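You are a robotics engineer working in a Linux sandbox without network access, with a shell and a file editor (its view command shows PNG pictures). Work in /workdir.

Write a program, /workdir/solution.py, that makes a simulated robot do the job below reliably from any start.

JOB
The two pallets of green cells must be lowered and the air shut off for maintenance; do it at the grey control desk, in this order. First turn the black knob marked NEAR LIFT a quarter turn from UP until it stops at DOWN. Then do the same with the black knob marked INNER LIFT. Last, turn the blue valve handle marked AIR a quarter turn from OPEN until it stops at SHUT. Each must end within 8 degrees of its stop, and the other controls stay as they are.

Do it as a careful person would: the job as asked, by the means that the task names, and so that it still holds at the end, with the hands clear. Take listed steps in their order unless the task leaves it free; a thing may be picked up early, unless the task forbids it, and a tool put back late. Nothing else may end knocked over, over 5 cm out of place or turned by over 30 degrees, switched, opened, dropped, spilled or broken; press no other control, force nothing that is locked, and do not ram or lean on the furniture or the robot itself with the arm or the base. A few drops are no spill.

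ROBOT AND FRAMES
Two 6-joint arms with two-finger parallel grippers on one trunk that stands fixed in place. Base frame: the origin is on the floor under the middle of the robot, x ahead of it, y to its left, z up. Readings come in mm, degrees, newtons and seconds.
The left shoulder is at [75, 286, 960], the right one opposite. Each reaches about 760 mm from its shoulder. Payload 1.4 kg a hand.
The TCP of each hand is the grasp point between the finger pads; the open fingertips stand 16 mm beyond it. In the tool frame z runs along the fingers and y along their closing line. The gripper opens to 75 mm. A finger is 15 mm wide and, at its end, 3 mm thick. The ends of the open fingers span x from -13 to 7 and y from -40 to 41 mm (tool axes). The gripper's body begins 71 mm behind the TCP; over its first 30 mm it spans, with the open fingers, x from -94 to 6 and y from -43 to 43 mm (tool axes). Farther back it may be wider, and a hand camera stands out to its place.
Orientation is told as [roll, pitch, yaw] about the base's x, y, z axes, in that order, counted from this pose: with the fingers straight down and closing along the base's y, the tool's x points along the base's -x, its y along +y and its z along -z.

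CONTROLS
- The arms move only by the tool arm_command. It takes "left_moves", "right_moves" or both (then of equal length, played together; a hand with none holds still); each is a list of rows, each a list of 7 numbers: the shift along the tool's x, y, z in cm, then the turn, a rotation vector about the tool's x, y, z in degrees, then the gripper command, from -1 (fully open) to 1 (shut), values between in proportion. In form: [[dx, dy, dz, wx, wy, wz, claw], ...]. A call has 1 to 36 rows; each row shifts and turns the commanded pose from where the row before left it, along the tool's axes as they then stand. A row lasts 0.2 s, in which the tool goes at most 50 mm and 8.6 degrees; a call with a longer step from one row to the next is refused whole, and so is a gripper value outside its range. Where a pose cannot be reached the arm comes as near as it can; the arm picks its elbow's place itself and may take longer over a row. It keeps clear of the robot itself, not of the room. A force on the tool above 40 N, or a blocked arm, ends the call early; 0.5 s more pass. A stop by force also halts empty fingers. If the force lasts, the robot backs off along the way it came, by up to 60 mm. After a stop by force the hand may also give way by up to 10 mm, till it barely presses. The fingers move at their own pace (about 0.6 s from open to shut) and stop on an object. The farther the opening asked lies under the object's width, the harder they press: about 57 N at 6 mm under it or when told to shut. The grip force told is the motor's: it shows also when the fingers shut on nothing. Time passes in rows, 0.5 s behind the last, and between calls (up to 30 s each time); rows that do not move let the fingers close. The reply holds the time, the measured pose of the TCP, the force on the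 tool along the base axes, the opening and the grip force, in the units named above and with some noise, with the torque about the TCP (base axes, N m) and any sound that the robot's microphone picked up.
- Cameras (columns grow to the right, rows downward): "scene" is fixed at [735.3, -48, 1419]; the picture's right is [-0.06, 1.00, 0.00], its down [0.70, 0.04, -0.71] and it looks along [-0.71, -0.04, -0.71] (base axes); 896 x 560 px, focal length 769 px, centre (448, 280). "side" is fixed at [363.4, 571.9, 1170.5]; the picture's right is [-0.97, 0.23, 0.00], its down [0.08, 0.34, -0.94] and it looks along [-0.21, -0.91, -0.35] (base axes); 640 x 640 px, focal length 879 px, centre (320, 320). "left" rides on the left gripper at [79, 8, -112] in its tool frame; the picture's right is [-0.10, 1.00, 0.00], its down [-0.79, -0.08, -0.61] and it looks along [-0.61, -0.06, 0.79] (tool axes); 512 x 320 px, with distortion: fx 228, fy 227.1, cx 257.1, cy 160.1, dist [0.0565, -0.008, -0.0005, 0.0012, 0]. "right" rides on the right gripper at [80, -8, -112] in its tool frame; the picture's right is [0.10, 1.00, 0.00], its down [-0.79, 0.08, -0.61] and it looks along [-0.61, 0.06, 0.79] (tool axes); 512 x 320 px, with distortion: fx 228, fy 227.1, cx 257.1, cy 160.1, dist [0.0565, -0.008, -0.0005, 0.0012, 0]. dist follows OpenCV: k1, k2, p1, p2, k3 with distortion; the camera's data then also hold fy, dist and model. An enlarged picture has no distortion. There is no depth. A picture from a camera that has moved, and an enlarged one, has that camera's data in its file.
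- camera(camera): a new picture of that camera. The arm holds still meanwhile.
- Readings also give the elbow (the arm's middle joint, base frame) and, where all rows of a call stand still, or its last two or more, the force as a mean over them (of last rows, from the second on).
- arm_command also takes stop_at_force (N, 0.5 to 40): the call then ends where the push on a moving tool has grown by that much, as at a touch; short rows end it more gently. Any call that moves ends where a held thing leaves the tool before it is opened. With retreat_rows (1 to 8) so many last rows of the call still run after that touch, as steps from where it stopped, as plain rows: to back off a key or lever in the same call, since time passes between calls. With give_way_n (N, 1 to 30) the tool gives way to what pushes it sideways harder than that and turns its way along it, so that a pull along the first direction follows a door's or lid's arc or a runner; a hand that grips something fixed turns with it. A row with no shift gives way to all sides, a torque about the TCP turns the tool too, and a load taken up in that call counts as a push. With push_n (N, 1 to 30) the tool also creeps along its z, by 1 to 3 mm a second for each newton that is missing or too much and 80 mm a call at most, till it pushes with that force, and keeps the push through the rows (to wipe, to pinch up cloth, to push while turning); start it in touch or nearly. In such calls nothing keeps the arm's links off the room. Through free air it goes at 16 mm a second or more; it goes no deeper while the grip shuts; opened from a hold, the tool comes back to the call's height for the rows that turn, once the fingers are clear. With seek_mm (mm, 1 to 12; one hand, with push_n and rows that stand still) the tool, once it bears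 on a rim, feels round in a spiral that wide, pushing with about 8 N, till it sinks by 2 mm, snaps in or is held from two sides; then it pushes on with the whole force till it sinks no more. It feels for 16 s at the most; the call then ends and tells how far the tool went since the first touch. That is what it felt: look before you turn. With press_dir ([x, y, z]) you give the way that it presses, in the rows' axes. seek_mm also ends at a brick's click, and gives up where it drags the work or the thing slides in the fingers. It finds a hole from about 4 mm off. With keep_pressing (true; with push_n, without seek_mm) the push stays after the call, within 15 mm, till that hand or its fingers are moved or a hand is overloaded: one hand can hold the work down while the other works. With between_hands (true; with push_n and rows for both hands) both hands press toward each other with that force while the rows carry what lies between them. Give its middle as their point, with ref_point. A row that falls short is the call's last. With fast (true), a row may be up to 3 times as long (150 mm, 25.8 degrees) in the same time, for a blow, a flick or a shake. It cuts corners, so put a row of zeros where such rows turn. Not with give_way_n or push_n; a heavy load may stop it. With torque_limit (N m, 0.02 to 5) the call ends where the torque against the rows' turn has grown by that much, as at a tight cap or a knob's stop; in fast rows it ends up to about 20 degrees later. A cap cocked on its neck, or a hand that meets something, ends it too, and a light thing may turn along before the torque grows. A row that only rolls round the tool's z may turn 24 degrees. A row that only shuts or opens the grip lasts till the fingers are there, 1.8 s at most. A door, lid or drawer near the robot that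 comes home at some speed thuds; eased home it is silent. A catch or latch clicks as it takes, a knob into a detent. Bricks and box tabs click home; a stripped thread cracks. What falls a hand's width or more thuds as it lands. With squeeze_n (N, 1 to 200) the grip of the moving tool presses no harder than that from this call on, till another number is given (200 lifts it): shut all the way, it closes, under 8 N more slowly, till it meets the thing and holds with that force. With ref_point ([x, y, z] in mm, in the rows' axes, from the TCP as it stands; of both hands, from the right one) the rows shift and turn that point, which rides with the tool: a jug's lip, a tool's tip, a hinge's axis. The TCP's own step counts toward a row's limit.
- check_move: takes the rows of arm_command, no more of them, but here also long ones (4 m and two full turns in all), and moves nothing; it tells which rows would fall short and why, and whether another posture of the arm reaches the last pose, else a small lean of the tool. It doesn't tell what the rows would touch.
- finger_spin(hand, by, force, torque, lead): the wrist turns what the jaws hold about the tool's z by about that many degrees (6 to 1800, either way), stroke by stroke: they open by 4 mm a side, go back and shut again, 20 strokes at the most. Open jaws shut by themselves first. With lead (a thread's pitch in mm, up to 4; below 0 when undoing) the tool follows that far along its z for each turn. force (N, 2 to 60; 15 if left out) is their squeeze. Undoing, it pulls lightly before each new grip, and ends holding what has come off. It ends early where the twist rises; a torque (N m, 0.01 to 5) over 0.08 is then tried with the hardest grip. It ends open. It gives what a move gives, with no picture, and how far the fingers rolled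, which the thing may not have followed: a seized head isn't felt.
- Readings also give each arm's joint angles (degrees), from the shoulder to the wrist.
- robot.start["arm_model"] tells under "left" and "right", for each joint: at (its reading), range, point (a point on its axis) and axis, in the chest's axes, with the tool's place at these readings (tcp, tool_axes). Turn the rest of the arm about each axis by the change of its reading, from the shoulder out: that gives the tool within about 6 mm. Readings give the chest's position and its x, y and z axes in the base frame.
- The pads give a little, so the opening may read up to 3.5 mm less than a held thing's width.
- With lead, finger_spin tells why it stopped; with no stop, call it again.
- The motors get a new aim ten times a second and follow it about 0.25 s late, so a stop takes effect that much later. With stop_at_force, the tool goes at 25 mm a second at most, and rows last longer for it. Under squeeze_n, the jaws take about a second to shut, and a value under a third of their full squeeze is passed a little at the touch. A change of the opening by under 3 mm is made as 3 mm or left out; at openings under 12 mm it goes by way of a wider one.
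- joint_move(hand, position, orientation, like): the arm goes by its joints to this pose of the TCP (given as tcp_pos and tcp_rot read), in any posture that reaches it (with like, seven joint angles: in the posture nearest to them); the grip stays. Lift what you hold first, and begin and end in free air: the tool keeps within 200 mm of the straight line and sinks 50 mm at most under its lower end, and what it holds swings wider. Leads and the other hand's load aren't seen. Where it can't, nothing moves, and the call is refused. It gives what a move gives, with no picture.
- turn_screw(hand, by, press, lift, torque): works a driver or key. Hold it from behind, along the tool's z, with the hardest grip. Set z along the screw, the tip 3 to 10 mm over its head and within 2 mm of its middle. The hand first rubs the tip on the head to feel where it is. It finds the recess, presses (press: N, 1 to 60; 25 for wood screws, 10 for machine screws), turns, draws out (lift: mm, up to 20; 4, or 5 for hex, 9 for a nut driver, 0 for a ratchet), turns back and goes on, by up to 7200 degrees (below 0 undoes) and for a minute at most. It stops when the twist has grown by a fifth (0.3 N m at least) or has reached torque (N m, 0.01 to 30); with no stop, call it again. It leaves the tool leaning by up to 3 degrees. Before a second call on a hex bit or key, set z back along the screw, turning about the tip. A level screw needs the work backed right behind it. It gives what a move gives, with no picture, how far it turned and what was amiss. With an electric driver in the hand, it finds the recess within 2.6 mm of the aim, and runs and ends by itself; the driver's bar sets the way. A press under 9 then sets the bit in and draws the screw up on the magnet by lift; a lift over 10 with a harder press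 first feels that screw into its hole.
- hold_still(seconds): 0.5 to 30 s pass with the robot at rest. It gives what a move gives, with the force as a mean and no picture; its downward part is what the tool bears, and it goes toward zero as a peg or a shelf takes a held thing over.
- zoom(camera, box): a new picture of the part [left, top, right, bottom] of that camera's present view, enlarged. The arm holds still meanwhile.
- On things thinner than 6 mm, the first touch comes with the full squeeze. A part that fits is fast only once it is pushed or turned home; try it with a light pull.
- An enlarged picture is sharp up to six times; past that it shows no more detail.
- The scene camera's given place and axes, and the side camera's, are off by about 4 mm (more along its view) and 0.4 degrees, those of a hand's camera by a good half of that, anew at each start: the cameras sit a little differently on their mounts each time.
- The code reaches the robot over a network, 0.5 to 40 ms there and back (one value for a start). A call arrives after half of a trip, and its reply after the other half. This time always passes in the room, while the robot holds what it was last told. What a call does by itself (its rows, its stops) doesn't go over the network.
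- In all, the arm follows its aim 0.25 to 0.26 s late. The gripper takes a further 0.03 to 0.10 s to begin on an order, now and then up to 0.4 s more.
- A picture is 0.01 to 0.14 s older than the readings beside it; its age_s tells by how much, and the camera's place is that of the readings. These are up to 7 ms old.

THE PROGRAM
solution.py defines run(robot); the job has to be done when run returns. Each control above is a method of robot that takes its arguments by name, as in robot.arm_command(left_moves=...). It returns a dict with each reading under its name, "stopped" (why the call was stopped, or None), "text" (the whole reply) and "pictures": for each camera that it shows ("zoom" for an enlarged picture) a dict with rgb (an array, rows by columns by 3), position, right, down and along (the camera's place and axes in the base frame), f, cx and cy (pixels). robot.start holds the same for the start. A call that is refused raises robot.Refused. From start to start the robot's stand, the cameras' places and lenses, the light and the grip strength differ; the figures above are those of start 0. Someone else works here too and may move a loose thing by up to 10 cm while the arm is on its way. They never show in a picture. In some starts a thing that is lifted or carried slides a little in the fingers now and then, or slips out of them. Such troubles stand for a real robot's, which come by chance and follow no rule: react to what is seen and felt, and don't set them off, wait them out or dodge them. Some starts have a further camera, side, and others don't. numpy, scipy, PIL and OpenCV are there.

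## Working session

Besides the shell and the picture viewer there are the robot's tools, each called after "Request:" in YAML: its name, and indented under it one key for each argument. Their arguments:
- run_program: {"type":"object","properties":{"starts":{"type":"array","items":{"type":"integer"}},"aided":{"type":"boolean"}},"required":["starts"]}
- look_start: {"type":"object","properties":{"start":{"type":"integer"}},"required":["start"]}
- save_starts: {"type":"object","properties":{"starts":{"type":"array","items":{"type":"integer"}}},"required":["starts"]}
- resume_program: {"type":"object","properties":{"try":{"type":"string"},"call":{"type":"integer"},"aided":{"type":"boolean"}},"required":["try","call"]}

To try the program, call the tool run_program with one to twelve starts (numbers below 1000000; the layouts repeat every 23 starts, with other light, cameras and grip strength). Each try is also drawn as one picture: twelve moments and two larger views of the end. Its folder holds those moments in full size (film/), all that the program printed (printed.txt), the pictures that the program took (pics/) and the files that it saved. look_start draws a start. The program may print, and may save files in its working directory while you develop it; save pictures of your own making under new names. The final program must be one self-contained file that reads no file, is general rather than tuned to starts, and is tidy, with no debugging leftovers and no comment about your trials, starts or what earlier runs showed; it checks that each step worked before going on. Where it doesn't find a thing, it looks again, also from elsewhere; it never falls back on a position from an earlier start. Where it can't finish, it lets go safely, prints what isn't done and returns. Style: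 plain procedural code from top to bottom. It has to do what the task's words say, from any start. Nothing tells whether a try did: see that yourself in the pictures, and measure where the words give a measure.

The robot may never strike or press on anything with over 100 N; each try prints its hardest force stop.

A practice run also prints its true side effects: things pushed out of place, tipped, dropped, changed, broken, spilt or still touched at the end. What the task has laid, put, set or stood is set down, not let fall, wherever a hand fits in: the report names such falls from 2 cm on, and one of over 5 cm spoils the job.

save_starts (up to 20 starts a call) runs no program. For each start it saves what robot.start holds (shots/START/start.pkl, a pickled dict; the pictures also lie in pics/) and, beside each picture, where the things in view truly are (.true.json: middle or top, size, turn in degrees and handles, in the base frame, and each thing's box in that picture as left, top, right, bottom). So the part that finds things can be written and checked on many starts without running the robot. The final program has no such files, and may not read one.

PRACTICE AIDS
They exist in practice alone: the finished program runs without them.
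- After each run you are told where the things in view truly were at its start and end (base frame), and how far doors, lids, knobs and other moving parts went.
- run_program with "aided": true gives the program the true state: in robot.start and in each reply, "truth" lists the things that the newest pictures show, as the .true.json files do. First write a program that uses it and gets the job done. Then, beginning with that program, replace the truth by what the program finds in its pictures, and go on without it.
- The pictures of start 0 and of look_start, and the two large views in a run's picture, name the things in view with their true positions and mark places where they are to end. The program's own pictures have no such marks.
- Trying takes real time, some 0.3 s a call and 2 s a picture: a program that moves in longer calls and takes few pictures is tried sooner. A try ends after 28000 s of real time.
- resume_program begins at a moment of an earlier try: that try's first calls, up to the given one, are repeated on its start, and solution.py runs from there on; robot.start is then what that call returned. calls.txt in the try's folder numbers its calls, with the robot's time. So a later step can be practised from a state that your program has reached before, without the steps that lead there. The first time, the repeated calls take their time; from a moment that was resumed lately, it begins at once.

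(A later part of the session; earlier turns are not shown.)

Request:
run_program:
  starts: [325922,58824,131850,655952,632631,107611,365074,139031,832919,642204,91401,854611]

```text
start 325922: the program ran to its end; ended at 120 s after 83 calls; force stops 0; side effects: none; picture: runs/016_start325922/film.png
truly, at the start (base frame, mm): near lift switch middle [365.0, -185.0, 812.0], turned to 0.0 degrees (shut 0.0, open 90.0); inner lift switch middle [365.0, -70.0, 812.0], turned to 0.0 degrees (shut 0.0, open 90.0); air valve middle [365.0, 45.0, 811.0], turned to 90.0 degrees (shut 0.0, open 90.0); belt switch middle [365.0, -320.0, 812.0], turned to 0.0 degrees (shut -60.0, open 60.0); reset button middle [460.0, -245.0, 805.0], slid to -0.0 (shut 0.0, open 4.0); main switch middle [460.0, 45.0, 811.0], turned to 90.0 degrees (shut 0.0, open 90.0); emergency stop button middle [460.0, -345.0, 835.0], slid to 0.0 (shut 0.0, open 8.0)
truly, at the end (base frame, mm): near lift switch middle [365.0, -185.0, 812.0], turned to 89.7 degrees (shut 0.0, open 90.0); inner lift switch middle [365.0, -70.0, 812.0], turned to 89.6 degrees (shut 0.0, open 90.0); air valve middle [365.0, 45.0, 811.0], turned to 0.3 degrees (shut 0.0, open 90.0); belt switch middle [365.0, -320.0, 812.0], turned to 0.0 degrees (shut -60.0, open 60.0); emergency stop button middle [460.0, -345.0, 835.0], slid to 0.0 (shut 0.0, open 8.0); reset button middle [460.0, -245.0, 805.0], slid to -0.0 (shut 0.0, open 4.0)
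truly, parts that move: near lift switch turns from 0 (shut) to 90 (open) degrees: 0 at the start, 0 to 89.7 on the way, 89.7 at the end; inner lift switch turns from 0 (shut) to 90 (open) degrees: 0 at the start, 0 to 89.6 on the way, 89.6 at the end; air valve turns from 0 (shut) to 90 (open) degrees: 90 at the start, 0.3 to 90 on the way, 0.3 at the end; belt switch turns from -60 (shut) to 60 (open) degrees: 0 at the start, 0 to 0 on the way, 0 at the end; reset button slides from 0 (shut) to 4 (open) mm: -0 at the start, -0 to -0 on the way, -0 at the end; main switch turns from 0 (shut) to 90 (open) degrees: 90 at the start, 90 to 90 on the way, 90 at the end; emergency stop button slides from 0 (shut) to 8 (open) mm: 0 at the start, 0 to 0 on the way, 0 at the end
NEAR LIFT is at DOWN, 0.4 degrees from its stop.
INNER LIFT is at DOWN, 0.5 degrees from its stop.
AIR is at SHUT, 0.4 degrees from its stop.
Both lifts are down and the air is shut off.

start 58824: the program ran to its end; ended at 118 s after 93 calls; force stops 0; side effects: none; picture: runs/016_start58824/film.png
truly, at the start (base frame, mm): near lift switch middle [365.0, -135.0, 812.0], turned to 0.0 degrees (shut 0.0, open 90.0); inner lift switch middle [365.0, -20.0, 812.0], turned to 0.0 degrees (shut 0.0, open 90.0); air valve middle [365.0, 95.0, 811.0], turned to 90.0 degrees (shut 0.0, open 90.0); belt switch middle [365.0, -270.0, 812.0], turned to 0.0 degrees (shut -60.0, open 60.0); reset button middle [460.0, -195.0, 805.0], slid to -0.0 (shut 0.0, open 4.0); main switch middle [460.0, 95.0, 811.0], turned to 90.0 degrees (shut 0.0, open 90.0); emergency stop button middle [460.0, -295.0, 835.0], slid to 0.0 (shut 0.0, open 8.0)
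truly, at the end (base frame, mm): near lift switch middle [365.0, -135.0, 812.0], turned to 89.9 degrees (shut 0.0, open 90.0); inner lift switch middle [365.0, -20.0, 812.0], turned to 89.6 degrees (shut 0.0, open 90.0); air valve middle [365.0, 95.0, 811.0], turned to 0.3 degrees (shut 0.0, open 90.0); belt switch middle [365.0, -270.0, 812.0], turned to 0.0 degrees (shut -60.0, open 60.0); emergency stop button middle [460.0, -295.0, 835.0], slid to 0.0 (shut 0.0, open 8.0); reset button middle [460.0, -195.0, 805.0], slid to -0.0 (shut 0.0, open 4.0); main switch middle [460.0, 95.0, 811.0], turned to 90.0 degrees (shut 0.0, open 90.0)
truly, parts that move: near lift switch turns from 0 (shut) to 90 (open) degrees: 0 at the start, 0 to 89.9 on the way, 89.9 at the end; inner lift switch turns from 0 (shut) to 90 (open) degrees: 0 at the start, 0 to 89.6 on the way, 89.6 at the end; air valve turns from 0 (shut) to 90 (open) degrees: 90 at the start, 0.3 to 90 on the way, 0.3 at the end; belt switch turns from -60 (shut) to 60 (open) degrees: 0 at the start, 0 to 0 on the way, 0 at the end; reset button slides from 0 (shut) to 4 (open) mm: -0 at the start, -0 to -0 on the way, -0 at the end; main switch turns from 0 (shut) to 90 (open) degrees: 90 at the start, 90 to 90 on the way, 90 at the end; emergency stop button slides from 0 (shut) to 8 (open) mm: 0 at the start, 0 to 0 on the way, 0 at the end
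NEAR LIFT: the fingers do not hold the bar (opening 28 mm).
NEAR LIFT is at DOWN, 0.3 degrees from its stop.
INNER LIFT is at DOWN, 0.5 degrees from its stop.
AIR is at SHUT, 0.5 degrees from its stop.
Both lifts are down and the air is shut off.

start 131850: the program ran to its end; ended at 96 s after 75 calls; force stops 0; side effects: none; picture: runs/016_start131850/film.png
truly, at the start (base frame, mm): near lift switch middle [365.0, -85.0, 812.0], turned to 0.0 degrees (shut 0.0, open 90.0); inner lift switch middle [365.0, 30.0, 812.0], turned to 0.0 degrees (shut 0.0, open 90.0); air valve middle [365.0, 145.0, 811.0], turned to 90.0 degrees (shut 0.0, open 90.0); main switch middle [460.0, 145.0, 811.0], turned to 90.0 degrees (shut 0.0, open 90.0); reset button middle [460.0, -145.0, 805.0], slid to -0.0 (shut 0.0, open 4.0); belt switch middle [365.0, -220.0, 812.0], turned to 0.0 degrees (shut -60.0, open 60.0); emergency stop button middle [460.0, -245.0, 835.0], slid to 0.0 (shut 0.0, open 8.0)
truly, at the end (base frame, mm): near lift switch middle [365.0, -85.0, 812.0], turned to 89.7 degrees (shut 0.0, open 90.0); inner lift switch middle [365.0, 30.0, 812.0], turned to 89.7 degrees (shut 0.0, open 90.0); air valve middle [365.0, 145.0, 811.0], turned to 0.4 degrees (shut 0.0, open 90.0); main switch middle [460.0, 145.0, 811.0], turned to 90.0 degrees (shut 0.0, open 90.0); belt switch middle [365.0, -220.0, 812.0], turned to 0.0 degrees (shut -60.0, open 60.0); emergency stop button middle [460.0, -245.0, 835.0], slid to 0.0 (shut 0.0, open 8.0)
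truly, parts that move: near lift switch turns from 0 (shut) to 90 (open) degrees: 0 at the start, 0 to 89.7 on the way, 89.7 at the end; inner lift switch turns from 0 (shut) to 90 (open) degrees: 0 at the start, 0 to 89.7 on the way, 89.7 at the end; air valve turns from 0 (shut) to 90 (open) degrees: 90 at the start, 0.4 to 90 on the way, 0.4 at the end; main switch turns from 0 (shut) to 90 (open) degrees: 90 at the start, 90 to 90 on the way, 90 at the end; reset button slides from 0 (shut) to 4 (open) mm: -0 at the start, -0 to -0 on the way, -0 at the end; belt switch turns from -60 (shut) to 60 (open) degrees: 0 at the start, 0 to 0 on the way, 0 at the end; emergency stop button slides from 0 (shut) to 8 (open) mm: 0 at the start, 0 to 0 on the way, 0 at the end
NEAR LIFT is at DOWN, 0.5 degrees from its stop.
INNER LIFT is at DOWN, 0.5 degrees from its stop.
AIR is at SHUT, 0.5 degrees from its stop.
Both lifts are down and the air is shut off.

start 655952: the program ran to its end; ended at 106 s after 82 calls; force stops 0; side effects: none; picture: runs/016_start655952/film.png
truly, at the start (base frame, mm): near lift switch middle [365.0, -135.0, 812.0], turned to 0.0 degrees (shut 0.0, open 90.0); inner lift switch middle [365.0, -20.0, 812.0], turned to 0.0 degrees (shut 0.0, open 90.0); air valve middle [365.0, 95.0, 811.0], turned to 90.0 degrees (shut 0.0, open 90.0); belt switch middle [365.0, -270.0, 812.0], turned to 0.0 degrees (shut -60.0, open 60.0); reset button middle [460.0, -195.0, 805.0], slid to -0.0 (shut 0.0, open 4.0); emergency stop button middle [460.0, -295.0, 835.0], slid to 0.0 (shut 0.0, open 8.0); main switch middle [460.0, 95.0, 811.0], turned to 90.0 degrees (shut 0.0, open 90.0)
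truly, at the end (base frame, mm): near lift switch middle [365.0, -135.0, 812.0], turned to 90.0 degrees (shut 0.0, open 90.0); inner lift switch middle [365.0, -20.0, 812.0], turned to 89.6 degrees (shut 0.0, open 90.0); air valve middle [365.0, 95.0, 811.0], turned to 0.4 degrees (shut 0.0, open 90.0); belt switch middle [365.0, -270.0, 812.0], turned to 0.0 degrees (shut -60.0, open 60.0); emergency stop button middle [460.0, -295.0, 835.0], slid to 0.0 (shut 0.0, open 8.0); reset button middle [460.0, -195.0, 805.0], slid to -0.0 (shut 0.0, open 4.0); main switch middle [460.0, 95.0, 811.0], turned to 90.0 degrees (shut 0.0, open 90.0)
truly, parts that move: near lift switch turns from 0 (shut) to 90 (open) degrees: 0 at the start, 0 to 90 on the way, 90 at the end; inner lift switch turns from 0 (shut) to 90 (open) degrees: 0 at the start, 0 to 89.6 on the way, 89.6 at the end; air valve turns from 0 (shut) to 90 (open) degrees: 90 at the start, 0.4 to 90 on the way, 0.4 at the end; belt switch turns from -60 (shut) to 60 (open) degrees: 0 at the start, 0 to 0 on the way, 0 at the end; reset button slides from 0 (shut) to 4 (open) mm: -0 at the start, -0 to -0 on the way, -0 at the end; emergency stop button slides from 0 (shut) to 8 (open) mm: 0 at the start, 0 to 0 on the way, 0 at the end; main switch turns from 0 (shut) to 90 (open) degrees: 90 at the start, 90 to 90 on the way, 90 at the end
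NEAR LIFT is at DOWN, 0.2 degrees from its stop.
INNER LIFT is at DOWN, 0.5 degrees from its stop.
AIR is at SHUT, 0.5 degrees from its stop.
Both lifts are down and the air is shut off.

start 632631: the program ran to its end; ended at 101 s after 76 calls; force stops 0; side effects: none; picture: runs/016_start632631/film.png
truly, at the start (base frame, mm): near lift switch middle [365.0, -85.0, 812.0], turned to 0.0 degrees (shut 0.0, open 90.0); inner lift switch middle [365.0, 30.0, 812.0], turned to 0.0 degrees (shut 0.0, open 90.0); air valve middle [365.0, 145.0, 811.0], turned to 90.0 degrees (shut 0.0, open 90.0); belt switch middle [365.0, -220.0, 812.0], turned to 0.0 degrees (shut -60.0, open 60.0); main switch middle [460.0, 145.0, 811.0], turned to 90.0 degrees (shut 0.0, open 90.0); reset button middle [460.0, -145.0, 805.0], slid to -0.0 (shut 0.0, open 4.0); emergency stop button middle [460.0, -245.0, 835.0], slid to 0.0 (shut 0.0, open 8.0)
truly, at the end (base frame, mm): near lift switch middle [365.0, -85.0, 812.0], turned to 89.7 degrees (shut 0.0, open 90.0); inner lift switch middle [365.0, 30.0, 812.0], turned to 89.7 degrees (shut 0.0, open 90.0); air valve middle [365.0, 145.0, 811.0], turned to 0.4 degrees (shut 0.0, open 90.0); belt switch middle [365.0, -220.0, 812.0], turned to 0.0 degrees (shut -60.0, open 60.0); emergency stop button middle [460.0, -245.0, 835.0], slid to 0.0 (shut 0.0, open 8.0); reset button middle [460.0, -145.0, 805.0], slid to -0.0 (shut 0.0, open 4.0); main switch middle [460.0, 145.0, 811.0], turned to 90.0 degrees (shut 0.0, open 90.0)
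truly, parts that move: near lift switch turns from 0 (shut) to 90 (open) degrees: 0 at the start, 0 to 89.7 on the way, 89.7 at the end; inner lift switch turns from 0 (shut) to 90 (open) degrees: 0 at the start, 0 to 89.7 on the way, 89.7 at the end; air valve turns from 0 (shut) to 90 (open) degrees: 90 at the start, 0.4 to 90 on the way, 0.4 at the end; belt switch turns from -60 (shut) to 60 (open) degrees: 0 at the start, 0 to 0 on the way, 0 at the end; main switch turns from 0 (shut) to 90 (open) degrees: 90 at the start, 90 to 90 on the way, 90 at the end; reset button slides from 0 (shut) to 4 (open) mm: -0 at the start, -0 to -0 on the way, -0 at the end; emergency stop button slides from 0 (shut) to 8 (open) mm: 0 at the start, 0 to 0 on the way, 0 at the end
NEAR LIFT is at DOWN, 0.5 degrees from its stop.
INNER LIFT is at DOWN, 0.4 degrees from its stop.
AIR is at SHUT, 0.5 degrees from its stop.
Both lifts are down and the air is shut off.

start 107611: the program ran to its end; ended at 106 s after 82 calls; force stops 0; side effects: none; picture: runs/016_start107611/film.png
truly, at the start (base frame, mm): near lift switch middle [365.0, -135.0, 812.0], turned to 0.0 degrees (shut 0.0, open 90.0); inner lift switch middle [365.0, -20.0, 812.0], turned to 0.0 degrees (shut 0.0, open 90.0); air valve middle [365.0, 95.0, 811.0], turned to 90.0 degrees (shut 0.0, open 90.0); main switch middle [460.0, 95.0, 811.0], turned to 90.0 degrees (shut 0.0, open 90.0); belt switch middle [365.0, -270.0, 812.0], turned to 0.0 degrees (shut -60.0, open 60.0); reset button middle [460.0, -195.0, 805.0], slid to -0.0 (shut 0.0, open 4.0); emergency stop button middle [460.0, -295.0, 835.0], slid to 0.0 (shut 0.0, open 8.0)
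truly, at the end (base frame, mm): near lift switch middle [365.0, -135.0, 812.0], turned to 89.8 degrees (shut 0.0, open 90.0); inner lift switch middle [365.0, -20.0, 812.0], turned to 89.8 degrees (shut 0.0, open 90.0); air valve middle [365.0, 95.0, 811.0], turned to 0.4 degrees (shut 0.0, open 90.0); belt switch middle [365.0, -270.0, 812.0], turned to 0.0 degrees (shut -60.0, open 60.0); emergency stop button middle [460.0, -295.0, 835.0], slid to 0.0 (shut 0.0, open 8.0); reset button middle [460.0, -195.0, 805.0], slid to -0.0 (shut 0.0, open 4.0); main switch middle [460.0, 95.0, 811.0], turned to 90.0 degrees (shut 0.0, open 90.0)
truly, parts that move: near lift switch turns from 0 (shut) to 90 (open) degrees: 0 at the start, 0 to 89.8 on the way, 89.8 at the end; inner lift switch turns from 0 (shut) to 90 (open) degrees: 0 at the start, 0 to 89.8 on the way, 89.8 at the end; air valve turns from 0 (shut) to 90 (open) degrees: 90 at the start, 0.4 to 90 on the way, 0.4 at the end; main switch turns from 0 (shut) to 90 (open) degrees: 90 at the start, 90 to 90 on the way, 90 at the end; belt switch turns from -60 (shut) to 60 (open) degrees: 0 at the start, 0 to 0 on the way, 0 at the end; reset button slides from 0 (shut) to 4 (open) mm: -0 at the start, -0 to -0 on the way, -0 at the end; emergency stop button slides from 0 (shut) to 8 (open) mm: 0 at the start, 0 to 0 on the way, 0 at the end
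NEAR LIFT is at DOWN, 0.4 degrees from its stop.
INNER LIFT is at DOWN, 0.4 degrees from its stop.
AIR is at SHUT, 0.7 degrees from its stop.
Both lifts are down and the air is shut off.

start 365074: the program ran to its end; ended at 104 s after 78 calls; force stops 0; side effects: none; picture: runs/016_start365074/film.png
truly, at the start (base frame, mm): near lift switch middle [365.0, -85.0, 812.0], turned to 0.0 degrees (shut 0.0, open 90.0); inner lift switch middle [365.0, 30.0, 812.0], turned to 0.0 degrees (shut 0.0, open 90.0); air valve middle [365.0, 145.0, 811.0], turned to 90.0 degrees (shut 0.0, open 90.0); belt switch middle [365.0, -220.0, 812.0], turned to 0.0 degrees (shut -60.0, open 60.0); main switch middle [460.0, 145.0, 811.0], turned to 90.0 degrees (shut 0.0, open 90.0); reset button middle [460.0, -145.0, 805.0], slid to -0.0 (shut 0.0, open 4.0); emergency stop button middle [460.0, -245.0, 835.0], slid to 0.0 (shut 0.0, open 8.0)
truly, at the end (base frame, mm): near lift switch middle [365.0, -85.0, 812.0], turned to 89.8 degrees (shut 0.0, open 90.0); inner lift switch middle [365.0, 30.0, 812.0], turned to 89.6 degrees (shut 0.0, open 90.0); air valve middle [365.0, 145.0, 811.0], turned to 0.4 degrees (shut 0.0, open 90.0); belt switch middle [365.0, -220.0, 812.0], turned to 0.0 degrees (shut -60.0, open 60.0); emergency stop button middle [460.0, -245.0, 835.0], slid to 0.0 (shut 0.0, open 8.0); main switch middle [460.0, 145.0, 811.0], turned to 90.0 degrees (shut 0.0, open 90.0); reset button middle [460.0, -145.0, 805.0], slid to -0.0 (shut 0.0, open 4.0)
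truly, parts that move: near lift switch turns from 0 (shut) to 90 (open) degrees: 0 at the start, 0 to 89.8 on the way, 89.8 at the end; inner lift switch turns from 0 (shut) to 90 (open) degrees: 0 at the start, 0 to 89.6 on the way, 89.6 at the end; air valve turns from 0 (shut) to 90 (open) degrees: 90 at the start, 0.4 to 90 on the way, 0.4 at the end; belt switch turns from -60 (shut) to 60 (open) degrees: 0 at the start, 0 to 0 on the way, 0 at the end; main switch turns from 0 (shut) to 90 (open) degrees: 90 at the start, 90 to 90 on the way, 90 at the end; reset button slides from 0 (shut) to 4 (open) mm: -0 at the start, -0 to -0 on the way, -0 at the end; emergency stop button slides from 0 (shut) to 8 (open) mm: 0 at the start, 0 to 0 on the way, 0 at the end
NEAR LIFT is at DOWN, 0.3 degrees from its stop.
INNER LIFT is at DOWN, 0.4 degrees from its stop.
AIR is at SHUT, 0.6 degrees from its stop.
Both lifts are down and the air is shut off.

start 139031: the program ran to its end; ended at 121 s after 83 calls; force stops 0; side effects: none; picture: runs/016_start139031/film.png
truly, at the start (base frame, mm): near lift switch middle [365.0, -135.0, 812.0], turned to 0.0 degrees (shut 0.0, open 90.0); inner lift switch middle [365.0, -20.0, 812.0], turned to 0.0 degrees (shut 0.0, open 90.0); air valve middle [365.0, 95.0, 811.0], turned to 90.0 degrees (shut 0.0, open 90.0); main switch middle [460.0, 95.0, 811.0], turned to 90.0 degrees (shut 0.0, open 90.0); belt switch middle [365.0, -270.0, 812.0], turned to 0.0 degrees (shut -60.0, open 60.0); reset button middle [460.0, -195.0, 805.0], slid to -0.0 (shut 0.0, open 4.0); emergency stop button middle [460.0, -295.0, 835.0], slid to 0.0 (shut 0.0, open 8.0)
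truly, at the end (base frame, mm): near lift switch middle [365.0, -135.0, 812.0], turned to 89.7 degrees (shut 0.0, open 90.0); inner lift switch middle [365.0, -20.0, 812.0], turned to 89.6 degrees (shut 0.0, open 90.0); air valve middle [365.0, 95.0, 811.0], turned to 0.4 degrees (shut 0.0, open 90.0); belt switch middle [365.0, -270.0, 812.0], turned to 0.0 degrees (shut -60.0, open 60.0); emergency stop button middle [460.0, -295.0, 835.0], slid to 0.0 (shut 0.0, open 8.0); reset button middle [460.0, -195.0, 805.0], slid to -0.0 (shut 0.0, open 4.0); main switch middle [460.0, 95.0, 811.0], turned to 90.0 degrees (shut 0.0, open 90.0)
truly, parts that move: near lift switch turns from 0 (shut) to 90 (open) degrees: 0 at the start, 0 to 89.7 on the way, 89.7 at the end; inner lift switch turns from 0 (shut) to 90 (open) degrees: 0 at the start, 0 to 89.6 on the way, 89.6 at the end; air valve turns from 0 (shut) to 90 (open) degrees: 90 at the start, 0.4 to 90 on the way, 0.4 at the end; main switch turns from 0 (shut) to 90 (open) degrees: 90 at the start, 90 to 90 on the way, 90 at the end; belt switch turns from -60 (shut) to 60 (open) degrees: 0 at the start, 0 to 0 on the way, 0 at the end; reset button slides from 0 (shut) to 4 (open) mm: -0 at the start, -0 to -0 on the way, -0 at the end; emergency stop button slides from 0 (shut) to 8 (open) mm: 0 at the start, 0 to 0 on the way, 0 at the end
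NEAR LIFT is at DOWN, 0.3 degrees from its stop.
INNER LIFT is at DOWN, 0.6 degrees from its stop.
AIR is at SHUT, 0.6 degrees from its stop.
Both lifts are down and the air is shut off.

start 832919: the program ran to its end; ended at 103 s after 80 calls; force stops 0; side effects: none; picture: runs/016_start832919/film.png
truly, at the start (base frame, mm): near lift switch middle [365.0, -85.0, 812.0], turned to 0.0 degrees (shut 0.0, open 90.0); inner lift switch middle [365.0, 30.0, 812.0], turned to 0.0 degrees (shut 0.0, open 90.0); air valve middle [365.0, 145.0, 811.0], turned to 90.0 degrees (shut 0.0, open 90.0); belt switch middle [365.0, -220.0, 812.0], turned to 0.0 degrees (shut -60.0, open 60.0); main switch middle [460.0, 145.0, 811.0], turned to 90.0 degrees (shut 0.0, open 90.0); reset button middle [460.0, -145.0, 805.0], slid to -0.0 (shut 0.0, open 4.0); emergency stop button middle [460.0, -245.0, 835.0], slid to 0.0 (shut 0.0, open 8.0)
truly, at the end (base frame, mm): near lift switch middle [365.0, -85.0, 812.0], turned to 89.7 degrees (shut 0.0, open 90.0); inner lift switch middle [365.0, 30.0, 812.0], turned to 89.5 degrees (shut 0.0, open 90.0); air valve middle [365.0, 145.0, 811.0], turned to 0.4 degrees (shut 0.0, open 90.0); belt switch middle [365.0, -220.0, 812.0], turned to 0.0 degrees (shut -60.0, open 60.0); emergency stop button middle [460.0, -245.0, 835.0], slid to 0.0 (shut 0.0, open 8.0); reset button middle [460.0, -145.0, 805.0], slid to -0.0 (shut 0.0, open 4.0); main switch middle [460.0, 145.0, 811.0], turned to 90.0 degrees (shut 0.0, open 90.0)
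truly, parts that move: near lift switch turns from 0 (shut) to 90 (open) degrees: 0 at the start, 0 to 89.7 on the way, 89.7 at the end; inner lift switch turns from 0 (shut) to 90 (open) degrees: 0 at the start, 0 to 89.5 on the way, 89.5 at the end; air valve turns from 0 (shut) to 90 (open) degrees: 90 at the start, 0.4 to 90 on the way, 0.4 at the end; belt switch turns from -60 (shut) to 60 (open) degrees: 0 at the start, 0 to 0 on the way, 0 at the end; main switch turns from 0 (shut) to 90 (open) degrees: 90 at the start, 90 to 90 on the way, 90 at the end; reset button slides from 0 (shut) to 4 (open) mm: -0 at the start, -0 to -0 on the way, -0 at the end; emergency stop button slides from 0 (shut) to 8 (open) mm: 0 at the start, 0 to 0 on the way, 0 at the end
NEAR LIFT is at DOWN, 0.3 degrees from its stop.
INNER LIFT is at DOWN, 0.5 degrees from its stop.
AIR is at SHUT, 0.6 degrees from its stop.
Both lifts are down and the air is shut off.

start 642204: the program ran to its end; ended at 106 s after 78 calls; force stops 0; side effects: none; picture: runs/016_start642204/film.png
truly, at the start (base frame, mm): near lift switch middle [365.0, -135.0, 812.0], turned to 0.0 degrees (shut 0.0, open 90.0); inner lift switch middle [365.0, -20.0, 812.0], turned to 0.0 degrees (shut 0.0, open 90.0); air valve middle [365.0, 95.0, 811.0], turned to 90.0 degrees (shut 0.0, open 90.0); belt switch middle [365.0, -270.0, 812.0], turned to 0.0 degrees (shut -60.0, open 60.0); reset button middle [460.0, -195.0, 805.0], slid to -0.0 (shut 0.0, open 4.0); emergency stop button middle [460.0, -295.0, 835.0], slid to 0.0 (shut 0.0, open 8.0); main switch middle [460.0, 95.0, 811.0], turned to 90.0 degrees (shut 0.0, open 90.0)
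truly, at the end (base frame, mm): near lift switch middle [365.0, -135.0, 812.0], turned to 89.9 degrees (shut 0.0, open 90.0); inner lift switch middle [365.0, -20.0, 812.0], turned to 89.6 degrees (shut 0.0, open 90.0); air valve middle [365.0, 95.0, 811.0], turned to 0.3 degrees (shut 0.0, open 90.0); belt switch middle [365.0, -270.0, 812.0], turned to 0.0 degrees (shut -60.0, open 60.0); emergency stop button middle [460.0, -295.0, 835.0], slid to 0.0 (shut 0.0, open 8.0); reset button middle [460.0, -195.0, 805.0], slid to -0.0 (shut 0.0, open 4.0); main switch middle [460.0, 95.0, 811.0], turned to 90.0 degrees (shut 0.0, open 90.0)
truly, parts that move: near lift switch turns from 0 (shut) to 90 (open) degrees: 0 at the start, 0 to 89.9 on the way, 89.9 at the end; inner lift switch turns from 0 (shut) to 90 (open) degrees: 0 at the start, 0 to 89.6 on the way, 89.6 at the end; air valve turns from 0 (shut) to 90 (open) degrees: 90 at the start, 0.3 to 90 on the way, 0.3 at the end; belt switch turns from -60 (shut) to 60 (open) degrees: 0 at the start, 0 to 0 on the way, 0 at the end; reset button slides from 0 (shut) to 4 (open) mm: -0 at the start, -0 to -0 on the way, -0 at the end; emergency stop button slides from 0 (shut) to 8 (open) mm: 0 at the start, 0 to 0 on the way, 0 at the end; main switch turns from 0 (shut) to 90 (open) degrees: 90 at the start, 90 to 90 on the way, 90 at the end
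NEAR LIFT is at DOWN, 0.3 degrees from its stop.
INNER LIFT is at DOWN, 0.5 degrees from its stop.
AIR is at SHUT, 0.5 degrees from its stop.
Both lifts are down and the air is shut off.

start 91401: the program ran to its end; ended at 102 s after 78 calls; force stops 0; side effects: none; picture: runs/016_start91401/film.png
truly, at the start (base frame, mm): near lift switch middle [365.0, -85.0, 812.0], turned to 0.0 degrees (shut 0.0, open 90.0); inner lift switch middle [365.0, 30.0, 812.0], turned to 0.0 degrees (shut 0.0, open 90.0); air valve middle [365.0, 145.0, 811.0], turned to 90.0 degrees (shut 0.0, open 90.0); belt switch middle [365.0, -220.0, 812.0], turned to 0.0 degrees (shut -60.0, open 60.0); main switch middle [460.0, 145.0, 811.0], turned to 90.0 degrees (shut 0.0, open 90.0); reset button middle [460.0, -145.0, 805.0], slid to -0.0 (shut 0.0, open 4.0); emergency stop button middle [460.0, -245.0, 835.0], slid to 0.0 (shut 0.0, open 8.0)
truly, at the end (base frame, mm): near lift switch middle [365.0, -85.0, 812.0], turned to 89.7 degrees (shut 0.0, open 90.0); inner lift switch middle [365.0, 30.0, 812.0], turned to 89.6 degrees (shut 0.0, open 90.0); air valve middle [365.0, 145.0, 811.0], turned to 0.3 degrees (shut 0.0, open 90.0); belt switch middle [365.0, -220.0, 812.0], turned to 0.0 degrees (shut -60.0, open 60.0); emergency stop button middle [460.0, -245.0, 835.0], slid to 0.0 (shut 0.0, open 8.0); reset button middle [460.0, -145.0, 805.0], slid to -0.0 (shut 0.0, open 4.0); main switch middle [460.0, 145.0, 811.0], turned to 90.0 degrees (shut 0.0, open 90.0)
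truly, parts that move: near lift switch turns from 0 (shut) to 90 (open) degrees: 0 at the start, 0 to 89.7 on the way, 89.7 at the end; inner lift switch turns from 0 (shut) to 90 (open) degrees: 0 at the start, 0 to 89.6 on the way, 89.6 at the end; air valve turns from 0 (shut) to 90 (open) degrees: 90 at the start, 0.3 to 90 on the way, 0.3 at the end; belt switch turns from -60 (shut) to 60 (open) degrees: 0 at the start, 0 to 0 on the way, 0 at the end; main switch turns from 0 (shut) to 90 (open) degrees: 90 at the start, 90 to 90 on the way, 90 at the end; reset button slides from 0 (shut) to 4 (open) mm: -0 at the start, -0 to -0 on the way, -0 at the end; emergency stop button slides from 0 (shut) to 8 (open) mm: 0 at the start, 0 to 0 on the way, 0 at the end
NEAR LIFT is at DOWN, 0.4 degrees from its stop.
INNER LIFT is at DOWN, 0.5 degrees from its stop.
AIR is at SHUT, 0.5 degrees from its stop.
Both lifts are down and the air is shut off.

start 854611: the program ran to its end; ended at 124 s after 85 calls; force stops 0; side effects: none; picture: runs/016_start854611/film.png
truly, at the start (base frame, mm): near lift switch middle [365.0, -185.0, 812.0], turned to 0.0 degrees (shut 0.0, open 90.0); inner lift switch middle [365.0, -70.0, 812.0], turned to 0.0 degrees (shut 0.0, open 90.0); air valve middle [365.0, 45.0, 811.0], turned to 90.0 degrees (shut 0.0, open 90.0); main switch middle [460.0, 45.0, 811.0], turned to 90.0 degrees (shut 0.0, open 90.0); belt switch middle [365.0, -320.0, 812.0], turned to 0.0 degrees (shut -60.0, open 60.0); reset button middle [460.0, -245.0, 805.0], slid to -0.0 (shut 0.0, open 4.0); emergency stop button middle [460.0, -345.0, 835.0], slid to 0.0 (shut 0.0, open 8.0)
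truly, at the end (base frame, mm): near lift switch middle [365.0, -185.0, 812.0], turned to 89.5 degrees (shut 0.0, open 90.0); inner lift switch middle [365.0, -70.0, 812.0], turned to 89.6 degrees (shut 0.0, open 90.0); air valve middle [365.0, 45.0, 811.0], turned to 0.4 degrees (shut 0.0, open 90.0); belt switch middle [365.0, -320.0, 812.0], turned to 0.0 degrees (shut -60.0, open 60.0); emergency stop button middle [460.0, -345.0, 835.0], slid to 0.0 (shut 0.0, open 8.0); reset button middle [460.0, -245.0, 805.0], slid to -0.0 (shut 0.0, open 4.0)
truly, parts that move: near lift switch turns from 0 (shut) to 90 (open) degrees: 0 at the start, 0 to 89.5 on the way, 89.5 at the end; inner lift switch turns from 0 (shut) to 90 (open) degrees: 0 at the start, 0 to 89.6 on the way, 89.6 at the end; air valve turns from 0 (shut) to 90 (open) degrees: 90 at the start, 0.4 to 90 on the way, 0.4 at the end; main switch turns from 0 (shut) to 90 (open) degrees: 90 at the start, 90 to 90 on the way, 90 at the end; belt switch turns from -60 (shut) to 60 (open) degrees: 0 at the start, 0 to 0 on the way, 0 at the end; reset button slides from 0 (shut) to 4 (open) mm: -0 at the start, -0 to -0 on the way, -0 at the end; emergency stop button slides from 0 (shut) to 8 (open) mm: 0 at the start, 0 to 0 on the way, 0 at the end
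NEAR LIFT is at DOWN, 0.9 degrees from its stop.
INNER LIFT is at DOWN, 0.5 degrees from its stop.
AIR is at SHUT, 0.5 degrees from its stop.
Both lifts are down and the air is shut off.
```

```bash
cd /workdir && md5sum solution.py main.py && wc -l solution.py && ls runs/016_start58824 runs/016_start58824/pics && cat runs/016_start58824/printed.txt && cat runs/016_start58824/calls.txt | cut -c1-220
```

```text
79f02fe51cc6ccfa8ce4d606b8dff379  solution.py
79f02fe51cc6ccfa8ce4d606b8dff379  main.py
675 solution.py
runs/016_start58824:
calls.txt
film
film.png
pics
printed.txt
solution.py

runs/016_start58824/pics:
000_left.json
000_left.png
000_right.json
000_right.png
000_scene.json
000_scene.png
000_side.json
000_side.png
004_scene.json
004_scene.png
006_left.json
006_left.png
007_zoom.json
007_zoom.png
008_zoom.json
008_zoom.png
009_zoom.json
009_zoom.png
010_zoom.json
010_zoom.png
013_left.json
013_left.png
015_left.json
015_left.png
016_zoom.json
016_zoom.png
017_zoom.json
017_zoom.png
019_left.json
019_left.png
020_zoom.json
020_zoom.png
022_left.json
022_left.png
025_left.json
025_left.png
027_left.json
027_left.png
034_left.json
034_left.png
035_zoom.json
035_zoom.png
038_left.json
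038_left.png
040_left.json
040_left.png
042_left.json
042_left.png
044_left.json
044_left.png
047_left.json
047_left.png
056_left.json
056_left.png
057_zoom.json
057_zoom.png
060_left.json
060_left.png
061_zoom.json
061_zoom.png
063_left.json
063_left.png
065_left.json
065_left.png
067_left.json
067_left.png
070_left.json
070_left.png
079_left.json
079_left.png
080_zoom.json
080_zoom.png
082_left.json
082_left.png
083_zoom.json
083_zoom.png
086_left.json
086_left.png
088_left.json
088_left.png
090_left.json
090_left.png
093_left.json
093_left.png
102_left.json
102_left.png
103_zoom.json
103_zoom.png
105_left.json
105_left.png
106_zoom.json
106_zoom.png
107_zoom.json
107_zoom.png
108_zoom.json
108_zoom.png
NEAR LIFT: the fingers do not hold the bar (opening 28 mm).
NEAR LIFT is at DOWN, 0.3 degrees from its stop.
INNER LIFT is at DOWN, 0.5 degrees from its stop.
AIR is at SHUT, 0.5 degrees from its stop.
Both lifts are down and the air is shut off.
1 4.9 s arm_command
2 9.6 s arm_command
3 9.6 s camera
4 13.8 s arm_command
5 13.8 s camera
6 14.2 s zoom
7 14.2 s zoom
8 14.2 s zoom
9 14.2 s zoom
10 16.9 s arm_command
11 16.9 s camera
12 18.1 s arm_command
13 18.1 s camera
14 18.1 s zoom
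15 18.2 s zoom
16 19.7 s arm_command
17 19.7 s camera
18 20.1 s zoom
19 21.6 s arm_command
20 21.6 s camera
21 23.3 s arm_command
22 23.3 s camera
23 24.7 s arm_command
24 24.7 s camera
25 27.4 s arm_command
26 29.1 s arm_command
27 31.0 s arm_command
28 32.3 s arm_command
29 33.1 s arm_command
30 33.1 s camera
31 33.6 s zoom
32 35.1 s arm_command
33 35.1 s camera
34 36.5 s arm_command
35 36.5 s camera
36 37.8 s arm_command
37 37.8 s camera
38 39.2 s arm_command
39 39.2 s camera
40 40.6 s arm_command
41 40.6 s camera
42 43.9 s arm_command
43 48.6 s arm_command
44 52.2 s arm_command
45 54.1 s arm_command
46 55.4 s arm_command
47 56.4 s arm_command
48 56.4 s camera
49 56.8 s zoom
50 62.2 s arm_command
51 62.2 s camera
52 62.8 s zoom
53 64.2 s arm_command
54 64.2 s camera
55 65.7 s arm_command
56 65.7 s camera
57 67.0 s arm_command
58 67.0 s camera
59 68.4 s arm_command
60 68.4 s camera
61 71.8 s arm_command
62 76.7 s arm_command
63 80.4 s arm_command
64 82.3 s arm_command
65 83.6 s arm_command
66 84.3 s arm_command
67 84.3 s camera
68 84.9 s zoom
69 87.1 s arm_command
70 87.1 s camera
71 87.6 s zoom
72 89.1 s arm_command
73 89.1 s camera
74 90.5 s arm_command
75 90.5 s camera
76 92.0 s arm_command
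77 92.0 s camera
78 93.4 s arm_command
79 93.4 s camera
80 96.6 s arm_command
81 101.3 s arm_command
82 104.7 s arm_command
83 106.5 s arm_command
84 107.8 s arm_command
85 108.6 s arm_command
86 108.6 s camera
87 109.0 s zoom
88 110.8 s arm_command
89 110.8 s camera
90 111.3 s zoom
91 111.4 s zoom
92 111.5 s zoom
93 118.1 s arm_command
```

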